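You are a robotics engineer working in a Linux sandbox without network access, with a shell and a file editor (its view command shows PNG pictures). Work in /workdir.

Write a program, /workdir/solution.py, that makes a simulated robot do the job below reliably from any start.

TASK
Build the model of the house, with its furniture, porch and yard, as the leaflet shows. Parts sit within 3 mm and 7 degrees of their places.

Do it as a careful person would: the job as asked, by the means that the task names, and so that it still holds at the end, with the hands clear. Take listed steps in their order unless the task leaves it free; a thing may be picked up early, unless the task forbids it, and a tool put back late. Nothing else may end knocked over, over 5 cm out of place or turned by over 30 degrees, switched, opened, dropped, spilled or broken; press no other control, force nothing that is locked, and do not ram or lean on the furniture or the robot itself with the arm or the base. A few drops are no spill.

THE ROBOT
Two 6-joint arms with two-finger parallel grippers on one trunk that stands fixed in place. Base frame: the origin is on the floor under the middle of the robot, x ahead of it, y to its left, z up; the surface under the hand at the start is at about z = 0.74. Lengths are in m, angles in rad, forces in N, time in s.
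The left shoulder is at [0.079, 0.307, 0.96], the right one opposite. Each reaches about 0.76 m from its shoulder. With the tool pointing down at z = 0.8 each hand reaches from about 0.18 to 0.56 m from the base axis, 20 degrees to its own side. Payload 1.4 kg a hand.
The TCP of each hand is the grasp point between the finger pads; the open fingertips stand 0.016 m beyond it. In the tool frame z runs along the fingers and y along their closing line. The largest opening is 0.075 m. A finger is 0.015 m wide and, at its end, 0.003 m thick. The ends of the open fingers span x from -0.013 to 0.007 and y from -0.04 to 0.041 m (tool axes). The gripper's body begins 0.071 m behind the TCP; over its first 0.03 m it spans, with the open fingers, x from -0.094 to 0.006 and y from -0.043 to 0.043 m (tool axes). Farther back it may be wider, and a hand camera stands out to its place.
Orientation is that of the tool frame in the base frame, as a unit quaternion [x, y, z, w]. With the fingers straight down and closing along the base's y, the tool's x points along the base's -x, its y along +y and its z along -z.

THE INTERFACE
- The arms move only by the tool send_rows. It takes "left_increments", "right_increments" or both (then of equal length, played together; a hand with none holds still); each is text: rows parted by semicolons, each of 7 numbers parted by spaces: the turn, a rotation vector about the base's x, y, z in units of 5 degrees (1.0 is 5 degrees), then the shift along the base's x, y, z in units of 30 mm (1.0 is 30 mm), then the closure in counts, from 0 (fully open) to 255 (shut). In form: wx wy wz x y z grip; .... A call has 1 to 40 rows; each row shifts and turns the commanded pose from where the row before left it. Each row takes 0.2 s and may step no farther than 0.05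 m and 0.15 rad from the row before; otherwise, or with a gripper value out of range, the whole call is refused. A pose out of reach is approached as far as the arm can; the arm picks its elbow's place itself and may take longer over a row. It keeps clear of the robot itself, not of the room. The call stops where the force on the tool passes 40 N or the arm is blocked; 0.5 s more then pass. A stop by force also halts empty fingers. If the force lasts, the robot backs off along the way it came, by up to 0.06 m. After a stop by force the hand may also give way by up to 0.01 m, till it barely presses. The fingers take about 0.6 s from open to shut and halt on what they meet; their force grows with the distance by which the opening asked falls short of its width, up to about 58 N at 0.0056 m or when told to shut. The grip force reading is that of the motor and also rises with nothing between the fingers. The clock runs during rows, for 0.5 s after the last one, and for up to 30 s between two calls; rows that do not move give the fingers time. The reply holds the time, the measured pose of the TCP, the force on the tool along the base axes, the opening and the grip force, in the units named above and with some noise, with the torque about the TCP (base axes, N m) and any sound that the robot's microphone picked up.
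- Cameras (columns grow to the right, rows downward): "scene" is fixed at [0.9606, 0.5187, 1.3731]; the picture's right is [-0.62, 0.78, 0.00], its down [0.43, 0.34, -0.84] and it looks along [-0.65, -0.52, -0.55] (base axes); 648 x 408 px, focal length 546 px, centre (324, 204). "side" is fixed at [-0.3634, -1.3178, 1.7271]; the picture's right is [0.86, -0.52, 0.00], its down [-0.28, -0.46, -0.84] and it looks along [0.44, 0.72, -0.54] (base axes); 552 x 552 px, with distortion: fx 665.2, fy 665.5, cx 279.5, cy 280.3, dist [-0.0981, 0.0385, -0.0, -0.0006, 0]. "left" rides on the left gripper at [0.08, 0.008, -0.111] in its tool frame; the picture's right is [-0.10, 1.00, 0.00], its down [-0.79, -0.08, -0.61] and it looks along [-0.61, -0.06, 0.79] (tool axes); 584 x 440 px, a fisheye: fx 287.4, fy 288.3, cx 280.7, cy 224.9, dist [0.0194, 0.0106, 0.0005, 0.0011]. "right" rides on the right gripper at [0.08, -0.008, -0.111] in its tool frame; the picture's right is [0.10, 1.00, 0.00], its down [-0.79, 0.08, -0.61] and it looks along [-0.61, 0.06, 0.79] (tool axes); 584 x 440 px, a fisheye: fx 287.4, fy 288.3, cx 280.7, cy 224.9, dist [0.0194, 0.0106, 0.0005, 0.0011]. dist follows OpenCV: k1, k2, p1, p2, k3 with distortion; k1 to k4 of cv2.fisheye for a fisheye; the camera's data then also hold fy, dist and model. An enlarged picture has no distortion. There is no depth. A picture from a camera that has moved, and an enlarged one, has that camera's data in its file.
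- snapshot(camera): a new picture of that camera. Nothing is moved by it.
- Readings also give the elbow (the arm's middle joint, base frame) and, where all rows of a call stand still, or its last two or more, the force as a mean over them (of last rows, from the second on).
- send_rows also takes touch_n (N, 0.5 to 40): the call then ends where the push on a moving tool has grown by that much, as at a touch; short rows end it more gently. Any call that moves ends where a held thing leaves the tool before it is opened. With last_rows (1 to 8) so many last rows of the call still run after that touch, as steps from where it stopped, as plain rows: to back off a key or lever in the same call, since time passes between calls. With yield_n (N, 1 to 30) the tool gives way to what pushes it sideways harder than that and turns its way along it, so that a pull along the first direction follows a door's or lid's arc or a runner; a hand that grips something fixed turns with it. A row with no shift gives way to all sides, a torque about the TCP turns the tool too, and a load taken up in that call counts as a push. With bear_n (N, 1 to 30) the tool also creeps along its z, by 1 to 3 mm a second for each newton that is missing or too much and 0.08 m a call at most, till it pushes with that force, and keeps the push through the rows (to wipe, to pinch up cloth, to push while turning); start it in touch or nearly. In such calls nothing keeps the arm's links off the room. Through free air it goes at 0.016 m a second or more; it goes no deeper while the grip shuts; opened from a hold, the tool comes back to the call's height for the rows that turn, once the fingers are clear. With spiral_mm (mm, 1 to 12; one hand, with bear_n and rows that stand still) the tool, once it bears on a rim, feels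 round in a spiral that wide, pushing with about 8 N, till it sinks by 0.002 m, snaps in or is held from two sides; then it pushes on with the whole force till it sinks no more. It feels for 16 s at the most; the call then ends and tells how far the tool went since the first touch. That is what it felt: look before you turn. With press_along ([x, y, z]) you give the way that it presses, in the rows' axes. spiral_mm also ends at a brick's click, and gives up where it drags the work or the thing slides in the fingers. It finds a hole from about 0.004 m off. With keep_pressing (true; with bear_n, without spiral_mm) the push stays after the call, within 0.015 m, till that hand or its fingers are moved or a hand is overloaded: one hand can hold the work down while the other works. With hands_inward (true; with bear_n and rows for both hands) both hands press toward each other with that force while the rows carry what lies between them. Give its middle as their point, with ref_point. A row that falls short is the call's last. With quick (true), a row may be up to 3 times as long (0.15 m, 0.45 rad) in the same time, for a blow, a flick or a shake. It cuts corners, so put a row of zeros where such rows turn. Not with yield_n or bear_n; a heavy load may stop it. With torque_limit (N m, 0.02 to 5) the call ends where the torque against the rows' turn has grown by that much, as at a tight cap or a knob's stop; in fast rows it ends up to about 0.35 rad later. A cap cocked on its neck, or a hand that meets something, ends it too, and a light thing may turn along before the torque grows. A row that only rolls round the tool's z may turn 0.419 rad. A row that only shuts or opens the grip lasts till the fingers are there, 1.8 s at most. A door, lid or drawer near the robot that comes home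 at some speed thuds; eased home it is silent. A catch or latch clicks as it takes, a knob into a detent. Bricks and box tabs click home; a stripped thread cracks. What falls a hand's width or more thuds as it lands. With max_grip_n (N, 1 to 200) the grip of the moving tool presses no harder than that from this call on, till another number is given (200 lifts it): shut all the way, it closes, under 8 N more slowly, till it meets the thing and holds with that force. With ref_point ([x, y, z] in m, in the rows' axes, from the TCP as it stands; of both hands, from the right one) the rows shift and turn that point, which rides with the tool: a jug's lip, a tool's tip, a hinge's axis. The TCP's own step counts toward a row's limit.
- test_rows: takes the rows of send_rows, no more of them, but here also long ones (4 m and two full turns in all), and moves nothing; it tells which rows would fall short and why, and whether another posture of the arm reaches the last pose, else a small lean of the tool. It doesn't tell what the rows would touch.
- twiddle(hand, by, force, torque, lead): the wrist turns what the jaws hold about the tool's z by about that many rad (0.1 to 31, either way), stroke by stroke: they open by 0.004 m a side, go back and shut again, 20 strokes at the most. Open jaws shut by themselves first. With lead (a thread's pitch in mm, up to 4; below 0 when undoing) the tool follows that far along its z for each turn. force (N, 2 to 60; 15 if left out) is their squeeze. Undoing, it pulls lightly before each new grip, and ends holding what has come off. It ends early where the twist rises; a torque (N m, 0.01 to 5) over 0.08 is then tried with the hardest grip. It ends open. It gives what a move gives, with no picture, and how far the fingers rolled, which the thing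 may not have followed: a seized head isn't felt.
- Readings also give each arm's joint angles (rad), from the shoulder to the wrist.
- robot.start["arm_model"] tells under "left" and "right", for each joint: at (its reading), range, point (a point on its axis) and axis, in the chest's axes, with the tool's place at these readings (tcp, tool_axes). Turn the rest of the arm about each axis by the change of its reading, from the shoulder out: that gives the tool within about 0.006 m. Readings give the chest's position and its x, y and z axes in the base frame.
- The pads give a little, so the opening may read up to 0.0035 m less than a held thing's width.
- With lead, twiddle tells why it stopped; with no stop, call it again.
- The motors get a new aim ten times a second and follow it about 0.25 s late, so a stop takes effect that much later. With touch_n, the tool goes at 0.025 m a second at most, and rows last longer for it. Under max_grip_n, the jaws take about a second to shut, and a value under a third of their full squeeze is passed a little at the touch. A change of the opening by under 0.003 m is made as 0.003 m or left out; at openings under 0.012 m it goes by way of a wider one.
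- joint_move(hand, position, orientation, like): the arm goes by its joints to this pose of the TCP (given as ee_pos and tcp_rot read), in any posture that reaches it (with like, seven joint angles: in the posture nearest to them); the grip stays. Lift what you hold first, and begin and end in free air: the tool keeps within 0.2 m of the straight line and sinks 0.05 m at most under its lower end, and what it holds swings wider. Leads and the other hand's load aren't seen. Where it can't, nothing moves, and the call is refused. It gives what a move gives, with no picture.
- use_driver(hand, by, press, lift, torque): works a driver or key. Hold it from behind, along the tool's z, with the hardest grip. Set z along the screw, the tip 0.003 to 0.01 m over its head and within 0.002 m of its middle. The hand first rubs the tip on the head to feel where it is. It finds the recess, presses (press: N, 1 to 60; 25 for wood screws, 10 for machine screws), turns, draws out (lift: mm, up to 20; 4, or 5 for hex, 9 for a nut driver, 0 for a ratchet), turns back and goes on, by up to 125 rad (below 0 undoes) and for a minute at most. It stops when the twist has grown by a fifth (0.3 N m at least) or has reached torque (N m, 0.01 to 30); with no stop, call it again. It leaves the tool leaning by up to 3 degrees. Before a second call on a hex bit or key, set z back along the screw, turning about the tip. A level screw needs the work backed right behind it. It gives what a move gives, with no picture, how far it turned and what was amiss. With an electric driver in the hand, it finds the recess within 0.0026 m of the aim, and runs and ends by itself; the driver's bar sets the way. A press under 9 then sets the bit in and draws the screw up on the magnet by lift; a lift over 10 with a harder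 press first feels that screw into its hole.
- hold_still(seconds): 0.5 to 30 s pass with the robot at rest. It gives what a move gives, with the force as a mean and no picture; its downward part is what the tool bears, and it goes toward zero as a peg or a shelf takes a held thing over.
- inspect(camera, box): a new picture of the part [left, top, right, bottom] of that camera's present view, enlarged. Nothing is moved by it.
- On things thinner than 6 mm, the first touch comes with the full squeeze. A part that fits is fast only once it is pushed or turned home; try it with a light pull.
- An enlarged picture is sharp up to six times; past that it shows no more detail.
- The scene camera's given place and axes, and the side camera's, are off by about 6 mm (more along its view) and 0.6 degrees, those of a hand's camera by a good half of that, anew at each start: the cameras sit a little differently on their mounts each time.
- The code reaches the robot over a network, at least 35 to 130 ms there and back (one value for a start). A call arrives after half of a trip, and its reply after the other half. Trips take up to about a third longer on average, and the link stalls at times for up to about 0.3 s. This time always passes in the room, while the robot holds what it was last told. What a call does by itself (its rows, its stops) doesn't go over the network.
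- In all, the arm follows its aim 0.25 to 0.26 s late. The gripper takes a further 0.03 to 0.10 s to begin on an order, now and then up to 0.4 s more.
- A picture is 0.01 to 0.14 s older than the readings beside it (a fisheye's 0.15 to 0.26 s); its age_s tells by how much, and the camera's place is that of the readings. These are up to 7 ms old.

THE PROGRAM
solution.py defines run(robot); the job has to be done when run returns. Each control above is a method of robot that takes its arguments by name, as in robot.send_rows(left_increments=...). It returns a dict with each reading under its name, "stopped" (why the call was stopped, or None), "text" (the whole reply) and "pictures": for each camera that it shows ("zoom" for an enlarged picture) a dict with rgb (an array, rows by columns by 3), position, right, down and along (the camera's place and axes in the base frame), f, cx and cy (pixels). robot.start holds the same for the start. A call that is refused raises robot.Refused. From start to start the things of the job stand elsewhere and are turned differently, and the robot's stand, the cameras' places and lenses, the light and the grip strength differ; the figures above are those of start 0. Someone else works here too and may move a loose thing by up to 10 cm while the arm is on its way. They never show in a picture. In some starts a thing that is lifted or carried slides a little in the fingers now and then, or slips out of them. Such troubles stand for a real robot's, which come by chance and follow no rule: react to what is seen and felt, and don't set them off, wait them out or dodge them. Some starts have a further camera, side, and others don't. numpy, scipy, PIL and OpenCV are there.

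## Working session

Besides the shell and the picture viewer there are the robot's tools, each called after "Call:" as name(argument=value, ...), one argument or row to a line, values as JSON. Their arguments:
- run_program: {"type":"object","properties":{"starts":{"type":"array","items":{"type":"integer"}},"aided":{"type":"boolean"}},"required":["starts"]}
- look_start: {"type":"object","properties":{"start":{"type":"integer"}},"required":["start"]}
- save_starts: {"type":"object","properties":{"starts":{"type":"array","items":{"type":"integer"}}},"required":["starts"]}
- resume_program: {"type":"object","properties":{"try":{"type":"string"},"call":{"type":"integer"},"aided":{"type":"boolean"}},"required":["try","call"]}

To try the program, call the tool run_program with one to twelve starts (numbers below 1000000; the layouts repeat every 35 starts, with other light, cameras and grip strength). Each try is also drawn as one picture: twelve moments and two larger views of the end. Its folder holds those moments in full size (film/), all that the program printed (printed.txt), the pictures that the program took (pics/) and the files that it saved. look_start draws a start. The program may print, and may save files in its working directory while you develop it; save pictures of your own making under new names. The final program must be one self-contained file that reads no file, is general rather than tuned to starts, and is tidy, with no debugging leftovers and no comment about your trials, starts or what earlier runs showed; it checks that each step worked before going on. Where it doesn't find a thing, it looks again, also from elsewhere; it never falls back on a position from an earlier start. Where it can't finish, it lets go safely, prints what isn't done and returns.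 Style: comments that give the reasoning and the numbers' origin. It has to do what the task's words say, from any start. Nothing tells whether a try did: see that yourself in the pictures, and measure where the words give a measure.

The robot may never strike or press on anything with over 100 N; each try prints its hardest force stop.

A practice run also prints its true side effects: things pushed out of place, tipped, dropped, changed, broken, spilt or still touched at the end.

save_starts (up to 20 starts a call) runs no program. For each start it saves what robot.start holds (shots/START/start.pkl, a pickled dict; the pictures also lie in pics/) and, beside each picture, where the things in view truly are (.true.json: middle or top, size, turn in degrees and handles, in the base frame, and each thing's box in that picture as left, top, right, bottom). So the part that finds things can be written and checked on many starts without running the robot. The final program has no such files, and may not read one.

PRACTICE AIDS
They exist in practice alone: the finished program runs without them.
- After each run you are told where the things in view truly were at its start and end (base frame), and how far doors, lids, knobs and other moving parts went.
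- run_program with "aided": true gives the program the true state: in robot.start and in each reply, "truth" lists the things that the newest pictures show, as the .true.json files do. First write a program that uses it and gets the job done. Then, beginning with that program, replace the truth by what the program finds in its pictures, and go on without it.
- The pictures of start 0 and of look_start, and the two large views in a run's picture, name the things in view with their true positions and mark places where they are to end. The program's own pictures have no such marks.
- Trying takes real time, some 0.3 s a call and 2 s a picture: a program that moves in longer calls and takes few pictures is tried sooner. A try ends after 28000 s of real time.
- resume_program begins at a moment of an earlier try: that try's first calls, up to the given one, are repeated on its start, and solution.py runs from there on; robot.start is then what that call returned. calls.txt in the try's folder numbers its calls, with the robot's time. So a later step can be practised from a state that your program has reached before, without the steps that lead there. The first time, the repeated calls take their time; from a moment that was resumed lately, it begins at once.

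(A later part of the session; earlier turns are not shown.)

```bash
cd /workdir/dev; cat d_fit.py e_find.py
```

```text
# ----------------------------------------------------------------------------------------------
# Measuring: the edges of known shapes are fitted to the pictures. Cameras and things are
# adjusted together, so what counts (a part against its hole) doesn't rest on the arm's readings.
# ----------------------------------------------------------------------------------------------

# A body's support, the share of its edges that are found, is about 0.7 where it is and 0.25 where it isn't.
PLAIN, SHOWN, UNTOLD, GONE = 0.62, 0.47, 0.42, 0.31


def direction(steps):
    """Which of eight directions these steps in a picture have."""
    return np.round(np.arctan2(steps[..., 1], steps[..., 0]) * 8 / np.pi).astype(int) % 8


class View:
    """A picture, the Body that stands for its camera (x right, y down, z along), and what blocks it."""

    def __init__(self, picture, camera, blockers=()):
        self.camera, self.blockers = camera, list(blockers)
        self.rgb = np.asarray(picture['rgb'])
        self.size = np.array(self.rgb.shape[1::-1])
        self.f = np.array([picture['f'], picture.get('fy', picture['f'])], float)
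        self.centre = np.array([picture['cx'], picture['cy']], float) - 0.5
        self.lens, self.dist = picture.get('model'), picture.get('dist')
        self.claim([], [])

    def image(self):
        return cv2.GaussianBlur(self.rgb.astype(np.float32), (0, 0), 0.8)

    @property
    def eye(self):
        return self.camera.T[:3, 3]

    def pixels(self, rays):
        """Directions in the camera's axes to pixels."""
        x, y, z = np.moveaxis(rays, -1, 0)
        if self.lens == 'fisheye':
            r = np.sqrt(x * x + y * y) + 1e-12
            a = np.arctan2(r, z)
            gain = a / r * np.polyval([*self.dist[::-1], 1], a * a)
            x, y = x * gain, y * gain
        else:
            x, y = x / np.maximum(z, 1e-6), y / np.maximum(z, 1e-6)
            if self.lens:
                k1, k2, p1, p2, k3 = self.dist
                r2 = np.minimum(x * x + y * y, 1.0)
                gain = 1 + r2 * (k1 + r2 * (k2 + r2 * k3))
                x, y = x * gain + 2 * p1 * x * y + p2 * (r2 + 2 * x * x), y * gain + p1 * (r2 + 2 * y * y) + 2 * p2 * x * y
        return np.stack([x * self.f[0] + self.centre[0], y * self.f[1] + self.centre[1]], -1)

    def project(self, points):
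        return self.pixels(apply(inv(self.camera.T), points))

    def rays(self, pixels):
        """Pixels to unit directions in the base frame."""
        xy = (pixels - self.centre) / self.f
        if self.lens == 'fisheye':
            a = r = length(xy)[..., None] + 1e-12
            for _ in range(5):
                a = r / np.polyval([*self.dist[::-1], 1], a * a)
            local = np.concatenate([xy / r * np.sin(a), np.cos(a)], -1)
        else:
            local = np.concatenate([xy, np.ones_like(xy[..., :1])], -1)
            for _ in range(4 if self.lens else 0):
                local[..., :2] += (pixels - self.pixels(local)) / self.f
        return unit(local) @ self.camera.T[:3, :3].T

    def inside(self, pixels, margin=2):
        u, v = np.moveaxis(pixels, -1, 0)
        ok = (u >= margin) & (v >= margin) & (u <= self.size[0] - 1 - margin) & (v <= self.size[1] - 1 - margin)
        if self.lens == 'fisheye':  # its corners are black beyond about 315 px
            ok &= (u - self.centre[0]) ** 2 + (v - self.centre[1]) ** 2 < 305 ** 2
        return ok

    def frame(self, points, border):
        """The square to enlarge so as to show these points, or None if the whole picture does as well."""
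        pixels = self.project(points)
        low, high = pixels.min(0), pixels.max(0)
        side = max((high - low).max() + 2 * border * self.f[0] / length(points - self.eye).mean(), self.size[0] / 6)
        corner = np.clip((low + high - side) / 2, 0, self.size - side)
        return [int(v) for v in (*corner, *(corner + side))] if side < 0.7 * self.size[1] else None

    def sample(self, pixels):
        flat = pixels.reshape(len(pixels), -1, 2).astype(np.float32)
        colours = cv2.remap(self.image, flat, None, cv2.INTER_LINEAR, borderMode=cv2.BORDER_REPLICATE)
        return colours.reshape(*pixels.shape[:-1], 3)

    def depth(self, rays, others):
        """How far these rays get before they meet the other bodies or the robot."""
        return cast([*others, *self.blockers], self.eye, rays)

    def shows(self, points, others):
        ok = self.inside(self.project(points))
        sight = points[ok] - self.eye
        ok[ok] = self.depth(unit(sight), others) > length(sight) - 0.3 * MM
        return ok

    def edges_of(self, body, others, spacing=6):
        """The edge points of a body that this view should show, every so many pixels, and the steps between them."""
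        eye = apply(inv(body.T), self.eye)
        pixel = max(length(eye - body.shape.middle), 0.08) / self.f[0]
        spacing = max(spacing * pixel, 0.5 * MM, body.shape.radius / 60)
        points, along = body.shape.seen_edges(eye, spacing)
        ok = self.shows(apply(body.T, points), [other for other in others if other is not body])
        return points[ok], along[ok] * spacing

    def claim(self, bodies, others, anew=True):
        """Mark the edges of these bodies with their directions: they are no sign of any other body."""
        if anew:
            self.claimers, self.claims = [], np.zeros(self.size[::-1], np.uint8)
        for body in bodies:
            self.claimers.append(body)
            points, steps = self.edges_of(body, others)
            ends = self.project(apply(body.T, np.stack([points - 0.7 * steps, points + 0.7 * steps], 1)))
            width = int(max(4, 1.1 * MM * self.f[0] / length(body.middle - self.eye)))
            directions = direction(ends[:, 1] - ends[:, 0])
            for k in np.unique(directions):
                cv2.polylines(self.claims, list(np.int32(16 * ends[directions == k])), False, int(k) + 1, width, shift=4)

    def claimed(self, pixels, directions):
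        u, v = np.moveaxis((pixels + 0.5).clip(0, self.size - 1).astype(int), -1, 0)
        marks = self.claims[v, u]
        return (marks > 0) & ((marks - directions) % 8 <= 2)


class Matches:
    """For each visible edge point of a body, the strongest steps of colour within reach across it."""

    def __init__(self, view, body, others, reach, spacing=6):
        self.view, self.body = view, body
        self.points, along = view.edges_of(body, others, spacing)
        self.count = len(self.points)
        if not self.count:
            return
        T = inv(view.camera.T) @ body.T
        sight = apply(T, self.points)
        ray = unit(sight)
        self.across = unit(np.cross(ray, along @ T[:3, :3].T))
        # Pixels per radian across the edge, so that all below is in pixels for any lens.
        place = view.pixels(ray)
        tangent = unit(view.pixels(ray + 1e-4 * np.cross(self.across, ray)) - place)
        normal = np.c_[-tangent[:, 1], tangent[:, 0]]
        self.scale = ((view.pixels(ray + 1e-4 * self.across) - place) * normal).sum(1) / 1e-4
        self.density = np.abs(self.scale) / length(sight)  # pixels per metre
        span, side = (int(np.clip(np.ceil(size * np.median(self.density)), *limits)) for size, limits in ((reach, (3, 60)), (MM, (2, 9))))
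        grid = (place[:, None, None] + np.arange(-span - side, span + side + 1)[:, None, None] * normal[:, None, None]
                + np.array([-2, 0, 2])[:, None] * tangent[:, None, None])
        profile = view.sample(grid).mean(2)

        def steps(over, shift=0):
            before, here, after = (profile[:, side + shift + k:][:, :2 * span + 1] for k in (-over, 0, over))
            # Steps in dark places count for more, as they do for the eye.
            return length(after - before) / np.sqrt((here.mean(2) + 40) / 160)

        left, mid, right = (steps(1, shift) / 2 for shift in (-1, 0, 1))
        # The mortar lines make steps too, but a millimetre off them both sides are alike.
        peak = np.where((mid > left) & (mid >= right), np.minimum(mid, steps(side) / 4), 0)
        if body not in view.claimers:
            claimed = view.claimed(grid[:, side:-side, 1], direction(tangent)[:, None])
            peak[claimed] = 0
            self.count -= claimed[:, span].sum()
        best = np.argsort(-peak, axis=1)[:, :4 + span // 12]
        left, mid, right, peak = (np.take_along_axis(v, best, 1) for v in (left, mid, right, peak))
        self.offsets = best - span + 0.5 * (left - right) / np.minimum(left - 2 * mid + right, -1e-6)
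        self.strength = peak ** 2 / (peak ** 2 + 8.0 ** 2) * (peak / (peak.max(1, keepdims=True) + 1e-6)) ** 0.7

    def terms(self, blur):
        """Each point's distance from its likely step, in blurs; its weight; its place; the distance's gradient."""
        camera = self.view.camera.T
        world = apply(self.body.T, self.points)
        sight = world - camera[:3, 3]
        blur = np.maximum(blur * self.density, 1.0)
        normal = self.across @ camera[:3, :3].T * (self.scale / length(sight) / blur)[..., None]
        gap = (sight * normal).sum(-1)[..., None] - self.offsets / blur[:, None]
        share = self.strength * np.exp(-0.5 * gap ** 2)
        total = share.sum(-1)
        return (share * gap).sum(-1) / (total + 1e-9), total / (total + 0.2), world, normal

    def support(self):
        """How many of the edge points have a clear step right on them."""
        return min(self.terms(0.4 * MM)[1].sum(), self.count) if self.count else 0.0


def adjust(matches, priors, blurs):
    """Gauss-Newton over the bodies in priors, {body: (pose, covariance)} in their parents' frames.

    Returns their new covariances.
    """
    slot = {body: slice(6 * i, 6 * i + 6) for i, body in enumerate(priors)}
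    for blur in blurs:
        H, g = np.zeros((6 * len(slot),) * 2), np.zeros(6 * len(slot))
        for body, (T, covariance) in priors.items():
            H[slot[body], slot[body]] = np.linalg.inv(covariance)
            g[slot[body]] = np.linalg.solve(covariance, difference(body.local, T))
        frames = {body: (body.T[:3, 3], body.parent.T[:3, :3] if body.parent else np.eye(3)) for body in slot}
        for m in matches:
            residual, weight, world, normal = m.terms(blur)
            # A point is good to half a blur. Neighbours share their errors, so no more than 60 count.
            w = 2 * np.sqrt(weight * min(1, 60 / m.count))
            J = np.zeros((len(world), len(g)))
            for sign, moved in ((1, m.body), (-1, m.view.camera)):
                for body in frames.keys() & moved.lineage():
                    origin, axes = frames[body]
                    J[:, slot[body]] += np.c_[np.cross(world - origin, normal) @ axes, normal @ axes] * (sign * w[:, None])
            H += J.T @ J
            g += J.T @ (residual * w)
        step = -np.linalg.solve(H, g)
        for body in slot:
            body.local = nudged(body.local, step[slot[body]])
    covariance = np.linalg.inv(H)
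    return {body: covariance[slot[body], slot[body]] for body in slot}


def fit(pairs, others, priors, reach):
    """Fit each (view, body), searching ever nearer. Returns the last matches and the covariances."""
    for reach in np.geomspace(reach, 1.2 * MM, max(2, int(np.log2(reach / (0.6 * MM)) + 0.7))):
        matches = [m for m in (Matches(view, body, others, reach) for view, body in pairs) if m.count > 3]
        pairs = [(m.view, m.body) for m in matches]
        covariances = adjust(matches, priors, np.geomspace(reach / 2, reach / 5, 4))
    return matches, covariances


def support(matches, body=None):
    """The share of the edge points (of this body) that were found. A mere handful leaves it untold."""
    own = [m for m in matches if body in (None, m.body)]
    return (sum(m.support() for m in own) + 20 * UNTOLD) / (sum(m.count for m in own) + 20)


def distinct(shape, poses, apart, count):
    """The first so many poses that differ from all before them by more than apart."""
    corners = apply(poses, np.array([shape.low, shape.high, (shape.low[0], shape.high[1], shape.low[2])]))
    kept, free = [], np.ones(len(poses), bool)
    while free.any() and len(kept) < count:
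        kept.append(free.argmax())
        free &= length(corners - corners[kept[-1]]).max(1) > apart
    return poses[kept]


def best_fit(pairs, others, body, covariance):
    """Fit a body that may be off by this much, or, if it doesn't show plainly there, by more. Its support.

    Parallel edges leave false fits beside the true one, so the fits start from the likeliest of many poses.
    """
    shape, T, results = pairs[0][1].shape, body.local, []
    for doubt in (covariance, 6 * covariance):
        body.local, poses = T, scattered(T, doubt, 1000)
        reach = max(5 * MM, np.percentile(length(apply(poses, shape.corners) - apply(T, shape.corners)).max(1), 80))
        matches = [m for m in (Matches(view, seen, others, reach, 14) for view, seen in pairs) if m.count > 3]
        for blur, count in ((reach / 6, 50), (reach / 10, 5)):
            body.local = poses
            votes = sum((m.terms(blur)[1].sum(-1) for m in matches), np.zeros(len(poses)))
            best = distinct(shape, poses[np.argsort(-votes)], 2 * MM, count)
            poses = np.concatenate([scattered(start, doubt / 12, 14) for start in best])
        for body.local in (T, *best):
            shown = support(fit(pairs, others, {body: (T, doubt)}, 2.5 * MM)[0])
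            # Of two fits that show about equally well, the nearer one is the likelier.
            off = difference(body.local, T)
            results.append((shown - 0.02 * np.sqrt(off @ np.linalg.solve(covariance, off)), shown, body.local))
        _, shown, body.local = max(results, key=lambda result: result[0])
        if shown > PLAIN:
            break
    return shown


# ----------------------------------------------------------------------------------------------
# Finding: many poses of a shape are scored against all pictures at once, and the best are bred on.
# ----------------------------------------------------------------------------------------------

# The paints as the cameras show them in middling light.
COLOURS = {'beige': (206, 183, 141), 'blue': (90, 100, 104), 'brick': (106, 58, 43), 'brown': (78, 50, 31),
           'chimney': (128, 64, 49), 'green': (103, 128, 68), 'grey': (85, 81, 76), 'leaf': (59, 81, 47),
           'orange': (200, 115, 60), 'red': (172, 85, 70), 'rug': (66, 38, 28), 'slate': (95, 91, 90),
           'sofa': (105, 81, 52), 'tan': (105, 80, 55), 'trunk': (55, 43, 26), 'white': (178, 162, 138),
           'yellow': (158, 122, 42)}
# Directions all round, about 14 degrees apart.
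LOOKS = (about(2, np.arange(200) * 2.39996) @ about(1, np.arccos(np.linspace(0.995, -0.995, 200))))[:, :, 2]
SAMPLES = 48
FAN = np.cos((np.arange(8)[:, None] - np.arange(0, 8, 2)) * np.pi / 8) ** 2  # how much each edge direction has of four others
# The scores from which a find is worth a closer look, is believed after one, and needs none.
FOUND, LIKELY, SURE = 0.19, 0.28, 0.36


def tone(rgb):
    """Hue and brightness, in units of how much light and shade change them."""
    r, g, b = np.moveaxis(np.log(np.asarray(rgb, np.float32) + 10), -1, 0)
    return np.stack([(r - g) / 0.15, (b - g) / 0.18, (r + g + b) / 3 / 0.55], -1)


@functools.cache
def appearance(shape, look):
    """What shows of a shape from one direction: rows of edge point, its direction, face point, its tone."""
    eye = shape.middle + LOOKS[look] * max(0.25, 2 * shape.radius)
    points, along = shape.seen_edges(eye, shape.radius / 16)
    rays = unit(RANDOM.uniform(shape.low, shape.high, (400, 3)) - eye)
    reach = shape.cast(eye, rays)
    faces = eye + rays[np.isfinite(reach)] * reach[np.isfinite(reach), None]
    faces = [(*point, *tone(COLOURS[name])) for point, name in zip(faces, shape.colours(faces)) if name] or [(np.nan,) * 6]
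    return np.c_[np.resize(RANDOM.permutation(np.c_[points, along]), (SAMPLES, 6)), np.resize(faces, (SAMPLES, 6))].astype(np.float32)


def edge_maps(view):
    """For each pixel, how far it is (in thirds of a pixel) to an edge of each of eight directions."""
    gain = 8 / np.sqrt((view.image.mean(2, keepdims=True) + 40) / 160)
    dx, dy = (cv2.Sobel(view.image, cv2.CV_32F, *order, scale=1 / 8) * gain for order in ((1, 0), (0, 1)))
    floor = max(16, 2.5 * np.median(np.hypot(dx, dy).max(2)))  # well above this camera's grain
    edges = cv2.Canny(dx.astype(np.int16), dy.astype(np.int16), floor, 1.7 * floor, L2gradient=True) > 0
    slant = np.arctan2(2 * (dx * dy).sum(2), (dx * dx - dy * dy).sum(2)) / 2 + np.pi / 2
    maps = [cv2.distanceTransform(np.uint8(~edges | (np.abs(np.sin(slant - k * np.pi / 8)) > 0.33)), cv2.DIST_L2, 3)
            for k in range(8)]
    return np.minimum(3 * np.stack(maps, -1), 255).astype(np.uint8)


class Search:
    """Some pictures, and the bodies that are known to stand in them."""
    STEP = 4  # pixels between the rays that tell what the known bodies hide

    def __init__(self, views, known):
        self.views, self.known = views, list(known)
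        self.edges, self.tones = [edge_maps(view) for view in views], [tone(view.image) for view in views]
        grids = [np.stack(np.meshgrid(*(np.arange(0, n, self.STEP) + 1.5 for n in view.size)), -1) for view in views]
        self.rays = [view.rays(grid).reshape(-1, 3) for view, grid in zip(views, grids)]
        self.depths = [view.depth(rays, known).reshape(grid.shape[:2]) for view, rays, grid in zip(views, self.rays, grids)]
        for view in views:
            view.claim(known, known)

    def add(self, body):
        self.known.append(body)
        for view, rays, depth in zip(self.views, self.rays, self.depths):
            np.minimum(depth, body.cast(view.eye, rays).reshape(depth.shape), out=depth)
            view.claim([body], self.known, anew=False)

    def prospects(self, shape, middles):
        """By view and by place: the pixel of a shape's middle, the pixels to a metre there, and whether it shows."""
        for view, depth in zip(self.views, self.depths):
            sight = apply(inv(view.camera.T), middles)
            pixels, density = view.pixels(sight), view.f[0] / length(sight)
            u, v = (pixels + 0.5).clip(0, view.size - 1).astype(int).T
            clear = view.inside(pixels) & (depth[v // self.STEP, u // self.STEP] > length(sight))
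            near = view.inside(pixels, -0.7 * shape.radius * density) & (sight[:, 2] > 0)
            yield u, v, density, clear * 0.5 + near * 0.5

    def score(self, shape, poses, blur, rough=False):
        """How well the shape shows at each pose, from 0 to 1, with edges allowed to be off by blur.

        A rough score makes do with a quarter of the samples, in each pose's three best views.
        """
        total, weight = np.zeros(len(poses)), np.zeros(len(poses))
        samples = SAMPLES // 4 if rough else SAMPLES
        _, _, densities, shown = np.stack(list(self.prospects(shape, apply(poses, shape.middle))), 1)
        ranks = np.argsort(np.argsort(-densities * shown, 0), 0)
        used = (shown > 0) & (ranks < (3 if rough else 8))
        for view, edges, tones, depth, density, some in zip(self.views, self.edges, self.tones, self.depths, densities, used):
            for chunk in np.array_split(np.flatnonzero(some), some.sum() // 2000 + 1) if some.any() else ():
                M = (inv(view.camera.T) @ poses[chunk]).astype(np.float32)
                looks, which = np.unique((-apply(M, shape.middle)[:, None] @ M[:, :3, :3] @ LOOKS.T)[:, 0].argmax(1), return_inverse=True)
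                rows = np.array([appearance(shape, look)[:samples] for look in looks])[which]

                def lookup(points):
                    pixels = np.nan_to_num(view.pixels(points), nan=-9)
                    u, v = np.moveaxis((pixels + 0.5).clip(0, view.size - 1).astype(int), -1, 0)
                    return pixels, u, v, view.inside(pixels) & (depth[v // self.STEP, u // self.STEP] > length(points) - 8 * MM)

                points = apply(M, rows[..., :3])
                pixels, u, v, seen = lookup(points)
                k = direction(view.pixels(points + 1e-3 * rows[..., 3:6] @ M[:, :3, :3].swapaxes(1, 2)) - pixels)
                width = 3 * np.maximum(blur * density[chunk], 1.2)[:, None]
                along, across = (np.exp(-0.5 * (edges[v, u, (k + n) % 8] / width) ** 2) for n in (0, 4))
                # In clutter there are edges of every direction; those across count against.
                telling = seen * np.where(view.claimed(pixels, k), 0.2, 1)
                hits = (along - 0.4 * along * across) * telling * (telling > 0.5)
                line = hits.sum(1) / (telling.sum(1) + 1)
                # Long lines of other things fit a shape's edges of one direction only; so its worst direction counts, too.
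                worst = (((hits[:, None] @ FAN[k])[:, 0] + line[:, None]) / ((telling[:, None] @ FAN[k])[:, 0] + 1)).min(1)
                line = np.sqrt(line * worst)
                _, u, v, lit = lookup(apply(M, rows[:, :samples // 2, 6:9]))
                alike = np.nan_to_num(np.exp(-0.5 * length(tones[v, u] - rows[:, :samples // 2, 9:]) ** 2))
                paint = ((alike * lit).sum(1) + 0.5) / (lit.sum(1) + 1)
                # A picture counts as far as it shows the shape whole and large.
                share = seen.mean(1) * np.minimum(shape.radius * density[chunk] / 30, 1)
                total[chunk] += share * line * (0.25 + 0.75 * paint)
                weight[chunk] += share
        return total / (weight + 0.15)

    def likely(self, shape, places):
        """The places, raised onto what is under them; first those with the shape's colours and edges all round."""
        places = np.c_[places[:, :2], self.ground(places)]
        paints = tone([COLOURS[solid.colour] for solid in shape.solids if solid.colour])
        sums = np.zeros((3, len(places)))
        prospects = self.prospects(shape, places + Z * 0.6 * (shape.high - shape.low).min())
        for edges, tones, (u, v, density, shown) in zip(self.edges, self.tones, prospects):
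            radius = shape.radius * density
            weight = (shown == 1) * np.minimum(radius / 30, 1) ** 2
            sums += (weight, weight * np.exp(-0.5 * length(tones[v, u][:, None] - paints).min(1) ** 2),
                     weight * np.exp(-0.5 * (edges[v, u] / (3 * 0.6 * radius[:, None])) ** 2).mean(1))
        return places[np.argsort(-sums[1] * sums[2] / (sums[0] + 0.15) ** 2)]

    def ground(self, points):
        """The height of the known bodies under these points."""
        sky = np.r_[points.mean(0)[:2], 100]
        rays = unit(points - sky)
        return 100 + rays[:, 2] * cast(self.known, sky, rays)

    def seeds(self, kind, rests, places):
        """The poses of a kind resting in these ways at these places, turned all round."""
        step = min(1.3 * grid_step(kind.shape) / kind.shape.radius, 30 * DEG)
        poses = []
        for rest in rests:
            full = 2 * np.pi / (len(kind.turns) if abs(rest[2, 2]) > 0.99 else 1)
            turns = about(2, np.linspace(0, full, int(np.ceil(full / step)), endpoint=False))
            poses.append((pose(turns[:, None], places) @ rest).reshape(-1, 4, 4))
        return np.concatenate(poses)

    def breed(self, shape, seeds, scatter, blur, keep=4):
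        """The best few distinct poses near the seeds. scatter is how far off a seed may be."""
        if len(seeds) > 3000:
            seeds = seeds[np.argsort(-self.score(shape, seeds, blur, rough=True))[:max(1000, len(seeds) // 40)]]
        poses = distinct(shape, seeds[np.argsort(-self.score(shape, seeds, blur))], 2 * blur, 12 * keep)
        centring = pose(p=shape.middle)
        for narrowing, count in ((0.8, 8), (0.6, 5), (0.45, 3), (0.3, 2), (0.2, 1)):
            changes = RANDOM.normal(size=(len(poses), 32, 6)) * scatter * narrowing
            changes[:, 0] = 0
            changes[:, :12, [0, 1, 5]] = 0  # most things stand level on what is under them
            children = nudged(poses[:, None] @ centring, changes) @ inv(centring)
            scores = self.score(shape, children.reshape(-1, 4, 4), blur * narrowing).reshape(len(poses), -1)
            poses = children[np.arange(len(poses)), scores.argmax(1)][np.argsort(-scores.max(1))]
            poses = distinct(shape, poses, blur, count * keep)
        return poses

    def sound(self, shape, poses):
        """1 for a pose that rests on the known bodies; less if it hangs in the air or sticks in them."""
        inside = (gaps(apply(poses, shape.core), 0, self.known) < -0.5 * MM).mean(1)
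        resting = gaps(apply(poses, shape.skin(6 * MM)), 0, self.known).min(1) < 4 * MM
        return np.clip(1.25 - 4 * inside, 0, 1) * np.where(resting, 1, 0.6)

    def polish(self, shape, poses, covariance, reach):
        """Fit each of these poses; the best score and pose."""
        results = []
        for T in poses:
            body = Body(shape, T)
            fit([(view, body) for view in self.views], self.known, {body: (T, covariance)}, reach)
            results.append(body.T)
        scores = self.score(shape, np.array(results), 0.7 * MM) * self.sound(shape, np.array(results))
        return scores.max(), results[scores.argmax()]

    def best(self, shape, seeds, scatter, blur):
        return self.polish(shape, self.breed(shape, seeds, scatter, blur), np.diag(scatter ** 2), 0.7 * blur)

    def find(self, kind, rests, places):
        """The best score and pose of a part that lies loose at one of these places."""
        step = grid_step(kind.shape)
        tilt = min(8, 0.25 / kind.shape.radius)  # what a step of the mat's height does to a part of this size
        scatter = six((tilt, tilt, min(12, 0.6 * step / kind.shape.radius / DEG)), (0.6 * step / MM, 0.6 * step / MM, 3))
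        return self.best(kind.shape, self.seeds(kind, rests, places), scatter, 0.6 * step)

    def near(self, kind, T):
        """The best score and pose of a part that stands about at T, but may lean or face the other way."""
        shape = kind.shape
        scatter = six(min(10, 0.4 / shape.radius), 4)
        ways = [T] + [T @ at(yaw=180)] * (len(kind.turns) == 1)
        poses = [self.breed(shape, scattered(way, np.diag((1.5 * scatter) ** 2), 1500), scatter, 3 * MM) for way in ways]
        return self.polish(shape, [T, *np.concatenate(poses)], np.diag(scatter ** 2), 2.5 * MM)


def lattice(xs, ys, yaws):
    x, y, yaw = (v.ravel() for v in np.meshgrid(xs, ys, yaws))
    return at(x, y, 0, yaw)


def grid_step(shape):
    return max(5 * MM, shape.radius / 12)


def grid(shape, low, high):
    """Places over a rectangle of the table, as close as a search for this shape needs them."""
    x, y = np.meshgrid(*(np.arange(a, b, grid_step(shape)) for a, b in zip(low[:2], high[:2])))
    return np.c_[x.ravel(), y.ravel(), np.full(x.size, TABLE_TOP)]
```

```bash
cd /workdir/dev; cat f_plan.py
```

```text
# ----------------------------------------------------------------------------------------------
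# Planning: which hand takes a part by which grasp, and the way there. Costs are in units of
# "about as risky as a tool that leans by 45 degrees"; what can't be done costs inf.
# ----------------------------------------------------------------------------------------------

TAKE_GAP, LEAVE_GAP = 14 * MM, 8 * MM  # how much wider than a part the fingers are before and after
STANDOFF = 40 * MM                     # a hand looks at a part from here, and leaves it to here
OVERHEAD = 16 * MM                     # a part arrives this far above where it could touch its seat
MARGIN = 18 * MM                       # what a travelling hand keeps from everything
# From its camera, a hand's fingers are seen between 30 and 55 degrees off the tool's axis.
CLEAR_VIEW, BEHIND_FINGERS = 18 * DEG, 42 * DEG
REGRASP = 5                            # the cost of changing the grasp on the way


class Part(Body):
    def __init__(self, kind, T=None, parent=None):
        super().__init__(kind.shape, T, parent)
        self.kind, self.lost = kind, T is None
        self.shunned = []  # the grasps that have failed on it
        self.alarm = GONE  # the support below which it is doubted
        self.searches = self.reseats = 0
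        self.squared = None  # in a hand: how it was meant to sit in the fingers

    @property
    def placed(self):
        """Whether it has ever been seen."""
        return self.local is not None

    @property
    def seated(self):
        return isinstance(self.parent, Part)

    def square(self):
        """The pads draw a held part between them and square it up; it can only slide and turn along them."""
        self.local = nudged(self.squared, difference(self.local, self.squared) * (0, 1, 0, 1, 0, 1))

    def near(self, other, margin=0):
        return length(self.middle - other.middle) < self.shape.radius + margin


class Seat(Part):
    """A place for a part. Its gates are the heights at which the part has to be threaded on its way down."""

    def __init__(self, kind, local, parent, gates=None, below=None):
        super().__init__(kind, local, parent)
        self.gates, self.below = gates or (kind.depth,), below  # below is the seat of what it is on

    def above(self, height):
        return self.T @ pose(p=Z * height)

    @property
    def ideal(self):
        """Where it would be if what it is on had no play."""
        return self.below.ideal @ self.local if self.below else self.T

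    def way_round(self, part):
        turns = self.kind.turns
        return turns[length(difference(inv(self.T) @ part.T, turns)[:, :3]).argmin()]

    def misfit(self, part):
        """How far the part's middle is from its ideal place, and by how much it is turned."""
        T, turned = inv(self.ideal) @ part.T, inv(self.T @ self.way_round(part)) @ part.T
        turns = length(difference(turned, np.eye(4))[:3]) if len(self.kind.turns) <= 4 else angle(T[:3, 2], Z)
        return length(apply(T, self.shape.middle) - self.shape.middle), turns

    def holds(self, part):
        """Whether the part is down in it, whatever it makes of the play."""
        *aside, height = apply(inv(self.T), part.T[:3, 3])
        return part.kind is self.kind and np.hypot(*aside) < 4.5 * MM and abs(height) < 3 * MM and self.misfit(part)[1] < 9 * DEG

    def true(self, part):
        """The task allows 3 mm and 7 degrees. Some is kept for the error of measuring, and for the play of what the floor carries."""
        return all(np.less(self.misfit(part), ((1.4 if self.kind is FLOOR else 2.4) * MM, 5 * DEG)))


def backed(tool, distance=STANDOFF):
    return tool @ pose(p=-Z * distance)


def rate(arm, tools, openings, obstacles, spare):
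    """The cost of each row of tool poses; its first pose is the one at the work."""
    shape = tools.shape[:-3]
    tools, openings = tools.reshape(-1, *tools.shape[-3:]), np.broadcast_to(openings, shape).ravel().clip(None, WIDEST)
    cost, ease, room = np.full(len(tools), np.inf), np.ones(len(tools)), np.ones(len(tools))
    ok = np.flatnonzero((slack(joints_for(arm.side, tools[:, 0])) > -0.35) & (tools[:, 0, 2, 2] < 0.3))
    for k in range(tools.shape[1]):
        if len(ok):
            q = arm.joints(tools[ok, k], 2)
            ease[ok] = np.minimum(ease[ok], slack(q))
            q, ok = q[ease[ok] > spare], ok[ease[ok] > spare]
        if len(ok):
            room[ok] = np.minimum(room[ok], arm.clearance(q, openings[ok], obstacles))
            ok = ok[room[ok] > (spare - 0.05) * 0.03]
    cost[ok] = ((angle(tools[ok, 0, :3, 2], -Z) / (45 * DEG)) ** 2 + 2 * (1 - np.minimum(ease[ok] / 0.3, 1)) ** 2
                + 2 * (1 - np.minimum(room[ok] / (5 * MM), 1)) ** 2)
    return cost.reshape(shape)


def take_costs(arm, kind, T, grasps, widths, obstacles, spare=0.05):
    """For a part that stands at T: by grasp and by the way round."""
    tools = T @ kind.turns @ grasps[:, None]
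    ways = np.stack([tools, backed(tools), shifted(tools, Z * (kind.depth + 10 * MM))], 2)
    return rate(arm, ways, widths[:, None] + TAKE_GAP, obstacles, spare)


def put_costs(arm, seat, grasps, widths, obstacles, spare=0.05, short=0):
    """By grasp and by the way round. The part is let go short of its seat by this much."""
    held = seat.kind.turns @ grasps[:, None]
    low = seat.above(short) @ held
    ways = np.stack([low, seat.above(seat.gates[0] + OVERHEAD) @ held, backed(low, STANDOFF / 2)], 2)
    return rate(arm, ways, widths[:, None] + LEAVE_GAP, obstacles, spare)


def route(arm, goal, obstacles):
    """Joint angles to go through to goal, keeping a margin from all things, except near the two ends."""
    ends = np.array([arm.q, goal])
    load = arm.cargo
    opening = arm.opening if arm.load else max(arm.opening, WIDEST * (1 - arm.grip / 255))
    room = arm.clearances(ends, opening, obstacles, load)

    def free(q):
        need = (room - MM + slope * length((q[:, None] - ends) * LEVERS)[..., None]).min(1).clip(None, margin)
        return (arm.clearances(q, opening, obstacles, load) >= need).all(1)

    tools = arm.tool(ends)
    exits = [way for d in (0.03, 0.06, 0.1) for way in (shifted(tools, Z * d), backed(tools, d))]
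    for slope, count, margin in ((0.25, 0, MARGIN), (0.25, 150, MARGIN), (0.1, 400, MARGIN), (0.05, 400, MARGIN / 2), (0, 400, MARGIN / 3)):
        between = ends[0] + RANDOM.uniform(-0.2, 1.2, (count, 1)).clip(0, 1) * (ends[1] - ends[0])
        between += RANDOM.normal(size=(count, 6)) * RANDOM.uniform(0, 0.35, (count, 1))
        nodes = arm.joints(np.concatenate([*exits, shifted(arm.tool(between), RANDOM.uniform(0, 0.18, (count, 1)) * Z)]), 1)
        nodes = np.vstack([arm.trail[-8 if count else -1:], nodes[slack(nodes) > 0]])
        nodes = np.vstack([ends, nodes[free(nodes)][:70]])
        span = length((nodes[:, None] - nodes) * LEVERS)
        cost, sound = span + 0.04, set()
        # Legs are checked only as the shortest way comes to need them.
        for _ in range(150):
            distance, before = dijkstra(cost, indices=0, return_predecessors=True)
            if np.isinf(distance[1]):
                break
            path = [1]
            while path[0]:
                path.insert(0, before[path[0]])
            for a, b in itertools.pairwise(path):
                if (a, b) not in sound and not free(np.linspace(nodes[a], nodes[b], int(span[a, b] / 0.01) + 3)).all():
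                    cost[a, b] = cost[b, a] = np.inf
                    break
                sound.add((a, b))
            else:
                return nodes[path[1:]]
    raise NoWay(f'the {arm.name} arm has no free way')


def viewpoints(arm, target, distances, obstacles, bearing=CLEAR_VIEW):
    """The joint angles from which the hand's camera has target at this angle from the tool's axis."""
    azimuth, pitch, roll, distance = (v.ravel() for v in np.meshgrid(
        np.arange(0, 360, 20) * DEG, np.arange(10, 81, 14) * DEG, np.array([0, -35, 35, -70, 70]) * DEG, distances))
    sight = about(2, azimuth) @ about(1, -pitch) @ about(2, roll)
    R = sight @ about(1, bearing) @ DOWN
    q = arm.joints(pose(R, target + sight[:, :, 2] * distance[:, None] - R @ inv(arm.hand.local)[:3, 3]), 2)
    q = q[slack(q) > 0.1]
    return q[arm.clearance(q, WIDEST, obstacles, arm.cargo) > MARGIN] if len(q) else q


def telling(eye, body, others, blind):
    """How many of a body's edge points show from eye, and how well they tell its place along blind."""
    points, along = body.shape.seen_edges(apply(inv(body.T), eye), body.shape.radius / 16)
    sight = apply(body.T, points) - eye
    across = unit(np.cross(sight, along @ body.T[:3, :3].T))[cast(others, eye, unit(sight)) > length(sight) - 0.3 * MM]
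    return (0.08 + (across @ blind) ** 2).sum()


def meetings(giver, taker, given, taken, widths, part, obstacles):
    """The giver's joint angles at which both hands can have the part by these grasps, or None."""
    places = np.array(list(itertools.product((0.27, 0.33, 0.39), (-0.12, -0.04, 0.04, 0.12), (0.88, 0.93, 0.98, 1.03))))
    poses = pose(Rotation.random(6000, RANDOM).as_matrix(), RANDOM.choice(places, 6000)) @ pose(p=-part.shape.middle)
    poses = poses[(slack(joints_for(giver.side, poses @ given)) > 0.1) & (slack(joints_for(taker.side, poses @ taken)) > 0.1)]
    if not len(poses):
        return None
    cost = poses[:, 2, 3] * 10  # the lower, the shorter a fall
    for arm, grasp, width in zip((giver, taker), (given, taken), widths):
        cost = cost + rate(arm, np.stack([poses @ grasp, backed(poses @ grasp)], 1), width + TAKE_GAP, obstacles, 0.15)
    for k in np.argsort(cost)[:min(12, np.isfinite(cost).sum())]:
        q = giver.joints(poses[k] @ given)
        taking = taker.joints(np.array([poses[k] @ taken, backed(poses[k] @ taken)]))
        if (gaps(apply(poses[k], part.shape.skin(8 * MM)), 0, obstacles).min() > 15 * MM
                and taker.clearance(taking, widths[1] + TAKE_GAP, giver.bodies(q, widths[0] + LEAVE_GAP)).min() > 2 * MM):
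            return q
    return None


def next_move(arms, part, seat, spots, obstacles, spare):
    """The first move of the cheapest way to get a part into its seat.

    ('take', arm, grasp, width), ('put', arm, seat, turn) or ('pass', giver, q, taker, grasp, width).
    If no one grasp will do, the part is set down at one of the spots, or changes hands, or both.
    """
    kind, holder = part.kind, next((arm for arm in arms if arm.load is part), None)
    grasps, widths, costs = kind.grasps
    for grasp in part.shunned:
        costs = costs + 1.5 * np.exp(-length(difference(kind.turns @ grasps[:, None], grasp) / six(20, 6)).min(1) ** 2)
    if holder:
        own = inv(part.local)[None], np.array([holder.opening + MM])
        starts = {holder: (np.zeros(1), *own)}
    else:
        taking = {arm: take_costs(arm, kind, part.T, grasps, widths, obstacles, spare) + costs[:, None] for arm in arms}
        starts = {arm: (cost.min(1), grasps, widths) for arm, cost in taking.items()}
    allowance = (min(spare, 0), kind.drop) if holder else (0.05, 0)
    options = []

    def offer(cost, arm, i, move):
        if np.isfinite(cost):
            grasp = None if holder else kind.turns[taking[arm][i].argmin()] @ grasps[i]
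            options.append((cost, move if holder else ('take', arm, grasp, widths[i])))

    def offer_puts(place, then):
        for arm, (cost, held, held_widths) in starts.items():
            some = np.flatnonzero(np.isfinite(cost))
            if len(some):
                total = put_costs(arm, place, held[some], held_widths[some], obstacles, *allowance) + cost[some, None] + then
                i, k = np.unravel_index(total.argmin(), total.shape)
                offer(total.min(), arm, some[i], ('put', arm, place, kind.turns[k]))

    def best():
        return min(options, key=lambda option: option[0], default=(np.inf, None))

    offer_puts(seat, 0)
    if spots and best()[0] > REGRASP + 3:
        finish = {arm: put_costs(arm, seat, grasps, widths, obstacles).min(1) + costs for arm in arms}
        useful = []
        for spot in spots():
            then = min((take_costs(arm, kind, spot.T, grasps[ok], widths[ok], obstacles).min(1) + cost[ok]).min(initial=np.inf)
                       for arm, cost in finish.items() for ok in [np.isfinite(cost)])
            if np.isfinite(then) and (holder or length(spot.middle - part.middle) > 5 * MM):
                useful.append((spot, then + REGRASP))
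                offer_puts(*useful[-1])
            if len(options) > 8:
                break
        if best()[0] > 2 * REGRASP + 5:
            for giver, (cost, held, held_widths) in starts.items():
                taker = next(arm for arm in arms if arm is not giver)
                onward = np.min([finish[taker]] + [put_costs(taker, spot, grasps, widths, obstacles).min(1) + then + costs
                                                   for spot, then in useful[:4]], 0)
                for total, i, grasp, width in passes(kind, cost, held, held_widths, onward)[:25]:
                    q = meetings(giver, taker, held[i], grasp, (held_widths[i], width), part, obstacles)
                    if q is not None:
                        offer(total + REGRASP, giver, i, ('pass', giver, q, taker, grasp, width))
                        break
    if not options:
        raise NoWay(f'no grasp brings the {kind.name} to its place')
    return best()[1]


def passes(kind, cost, held, held_widths, onward):
    """Pairs of grasps that leave room for both hands, cheapest first: cost, giver's number, grasp, width."""
    grasps, widths, _ = kind.grasps
    turns = kind.turns[::max(1, len(kind.turns) // 4)]
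    takers = np.flatnonzero(np.isfinite(onward))
    takers = takers[np.argsort(onward[takers] + RANDOM.random(len(takers)))[:70]]
    pairs = []
    for i in np.argsort(cost + RANDOM.random(len(cost)))[:min(20, np.isfinite(cost).sum())] if len(takers) else ():
        giver = [Body(hand_shape(round((held_widths[i] + LEAVE_GAP) / MM)), held[i])]
        tools = turns[:, None] @ grasps[takers]
        room = gaps(apply(tools, hand_points(np.minimum(widths[takers] + TAKE_GAP, WIDEST))), HAND_RADII, giver).min(2)
        pairs += [(cost[i] + onward[takers[j]] + 2 * (1 - min(room[k, j] / (10 * MM), 1)), i, tools[k, j], widths[takers[j]])
                  for k, j in zip(*np.nonzero(room > 3 * MM))]
    return sorted(pairs, key=lambda pair: pair[0])
```

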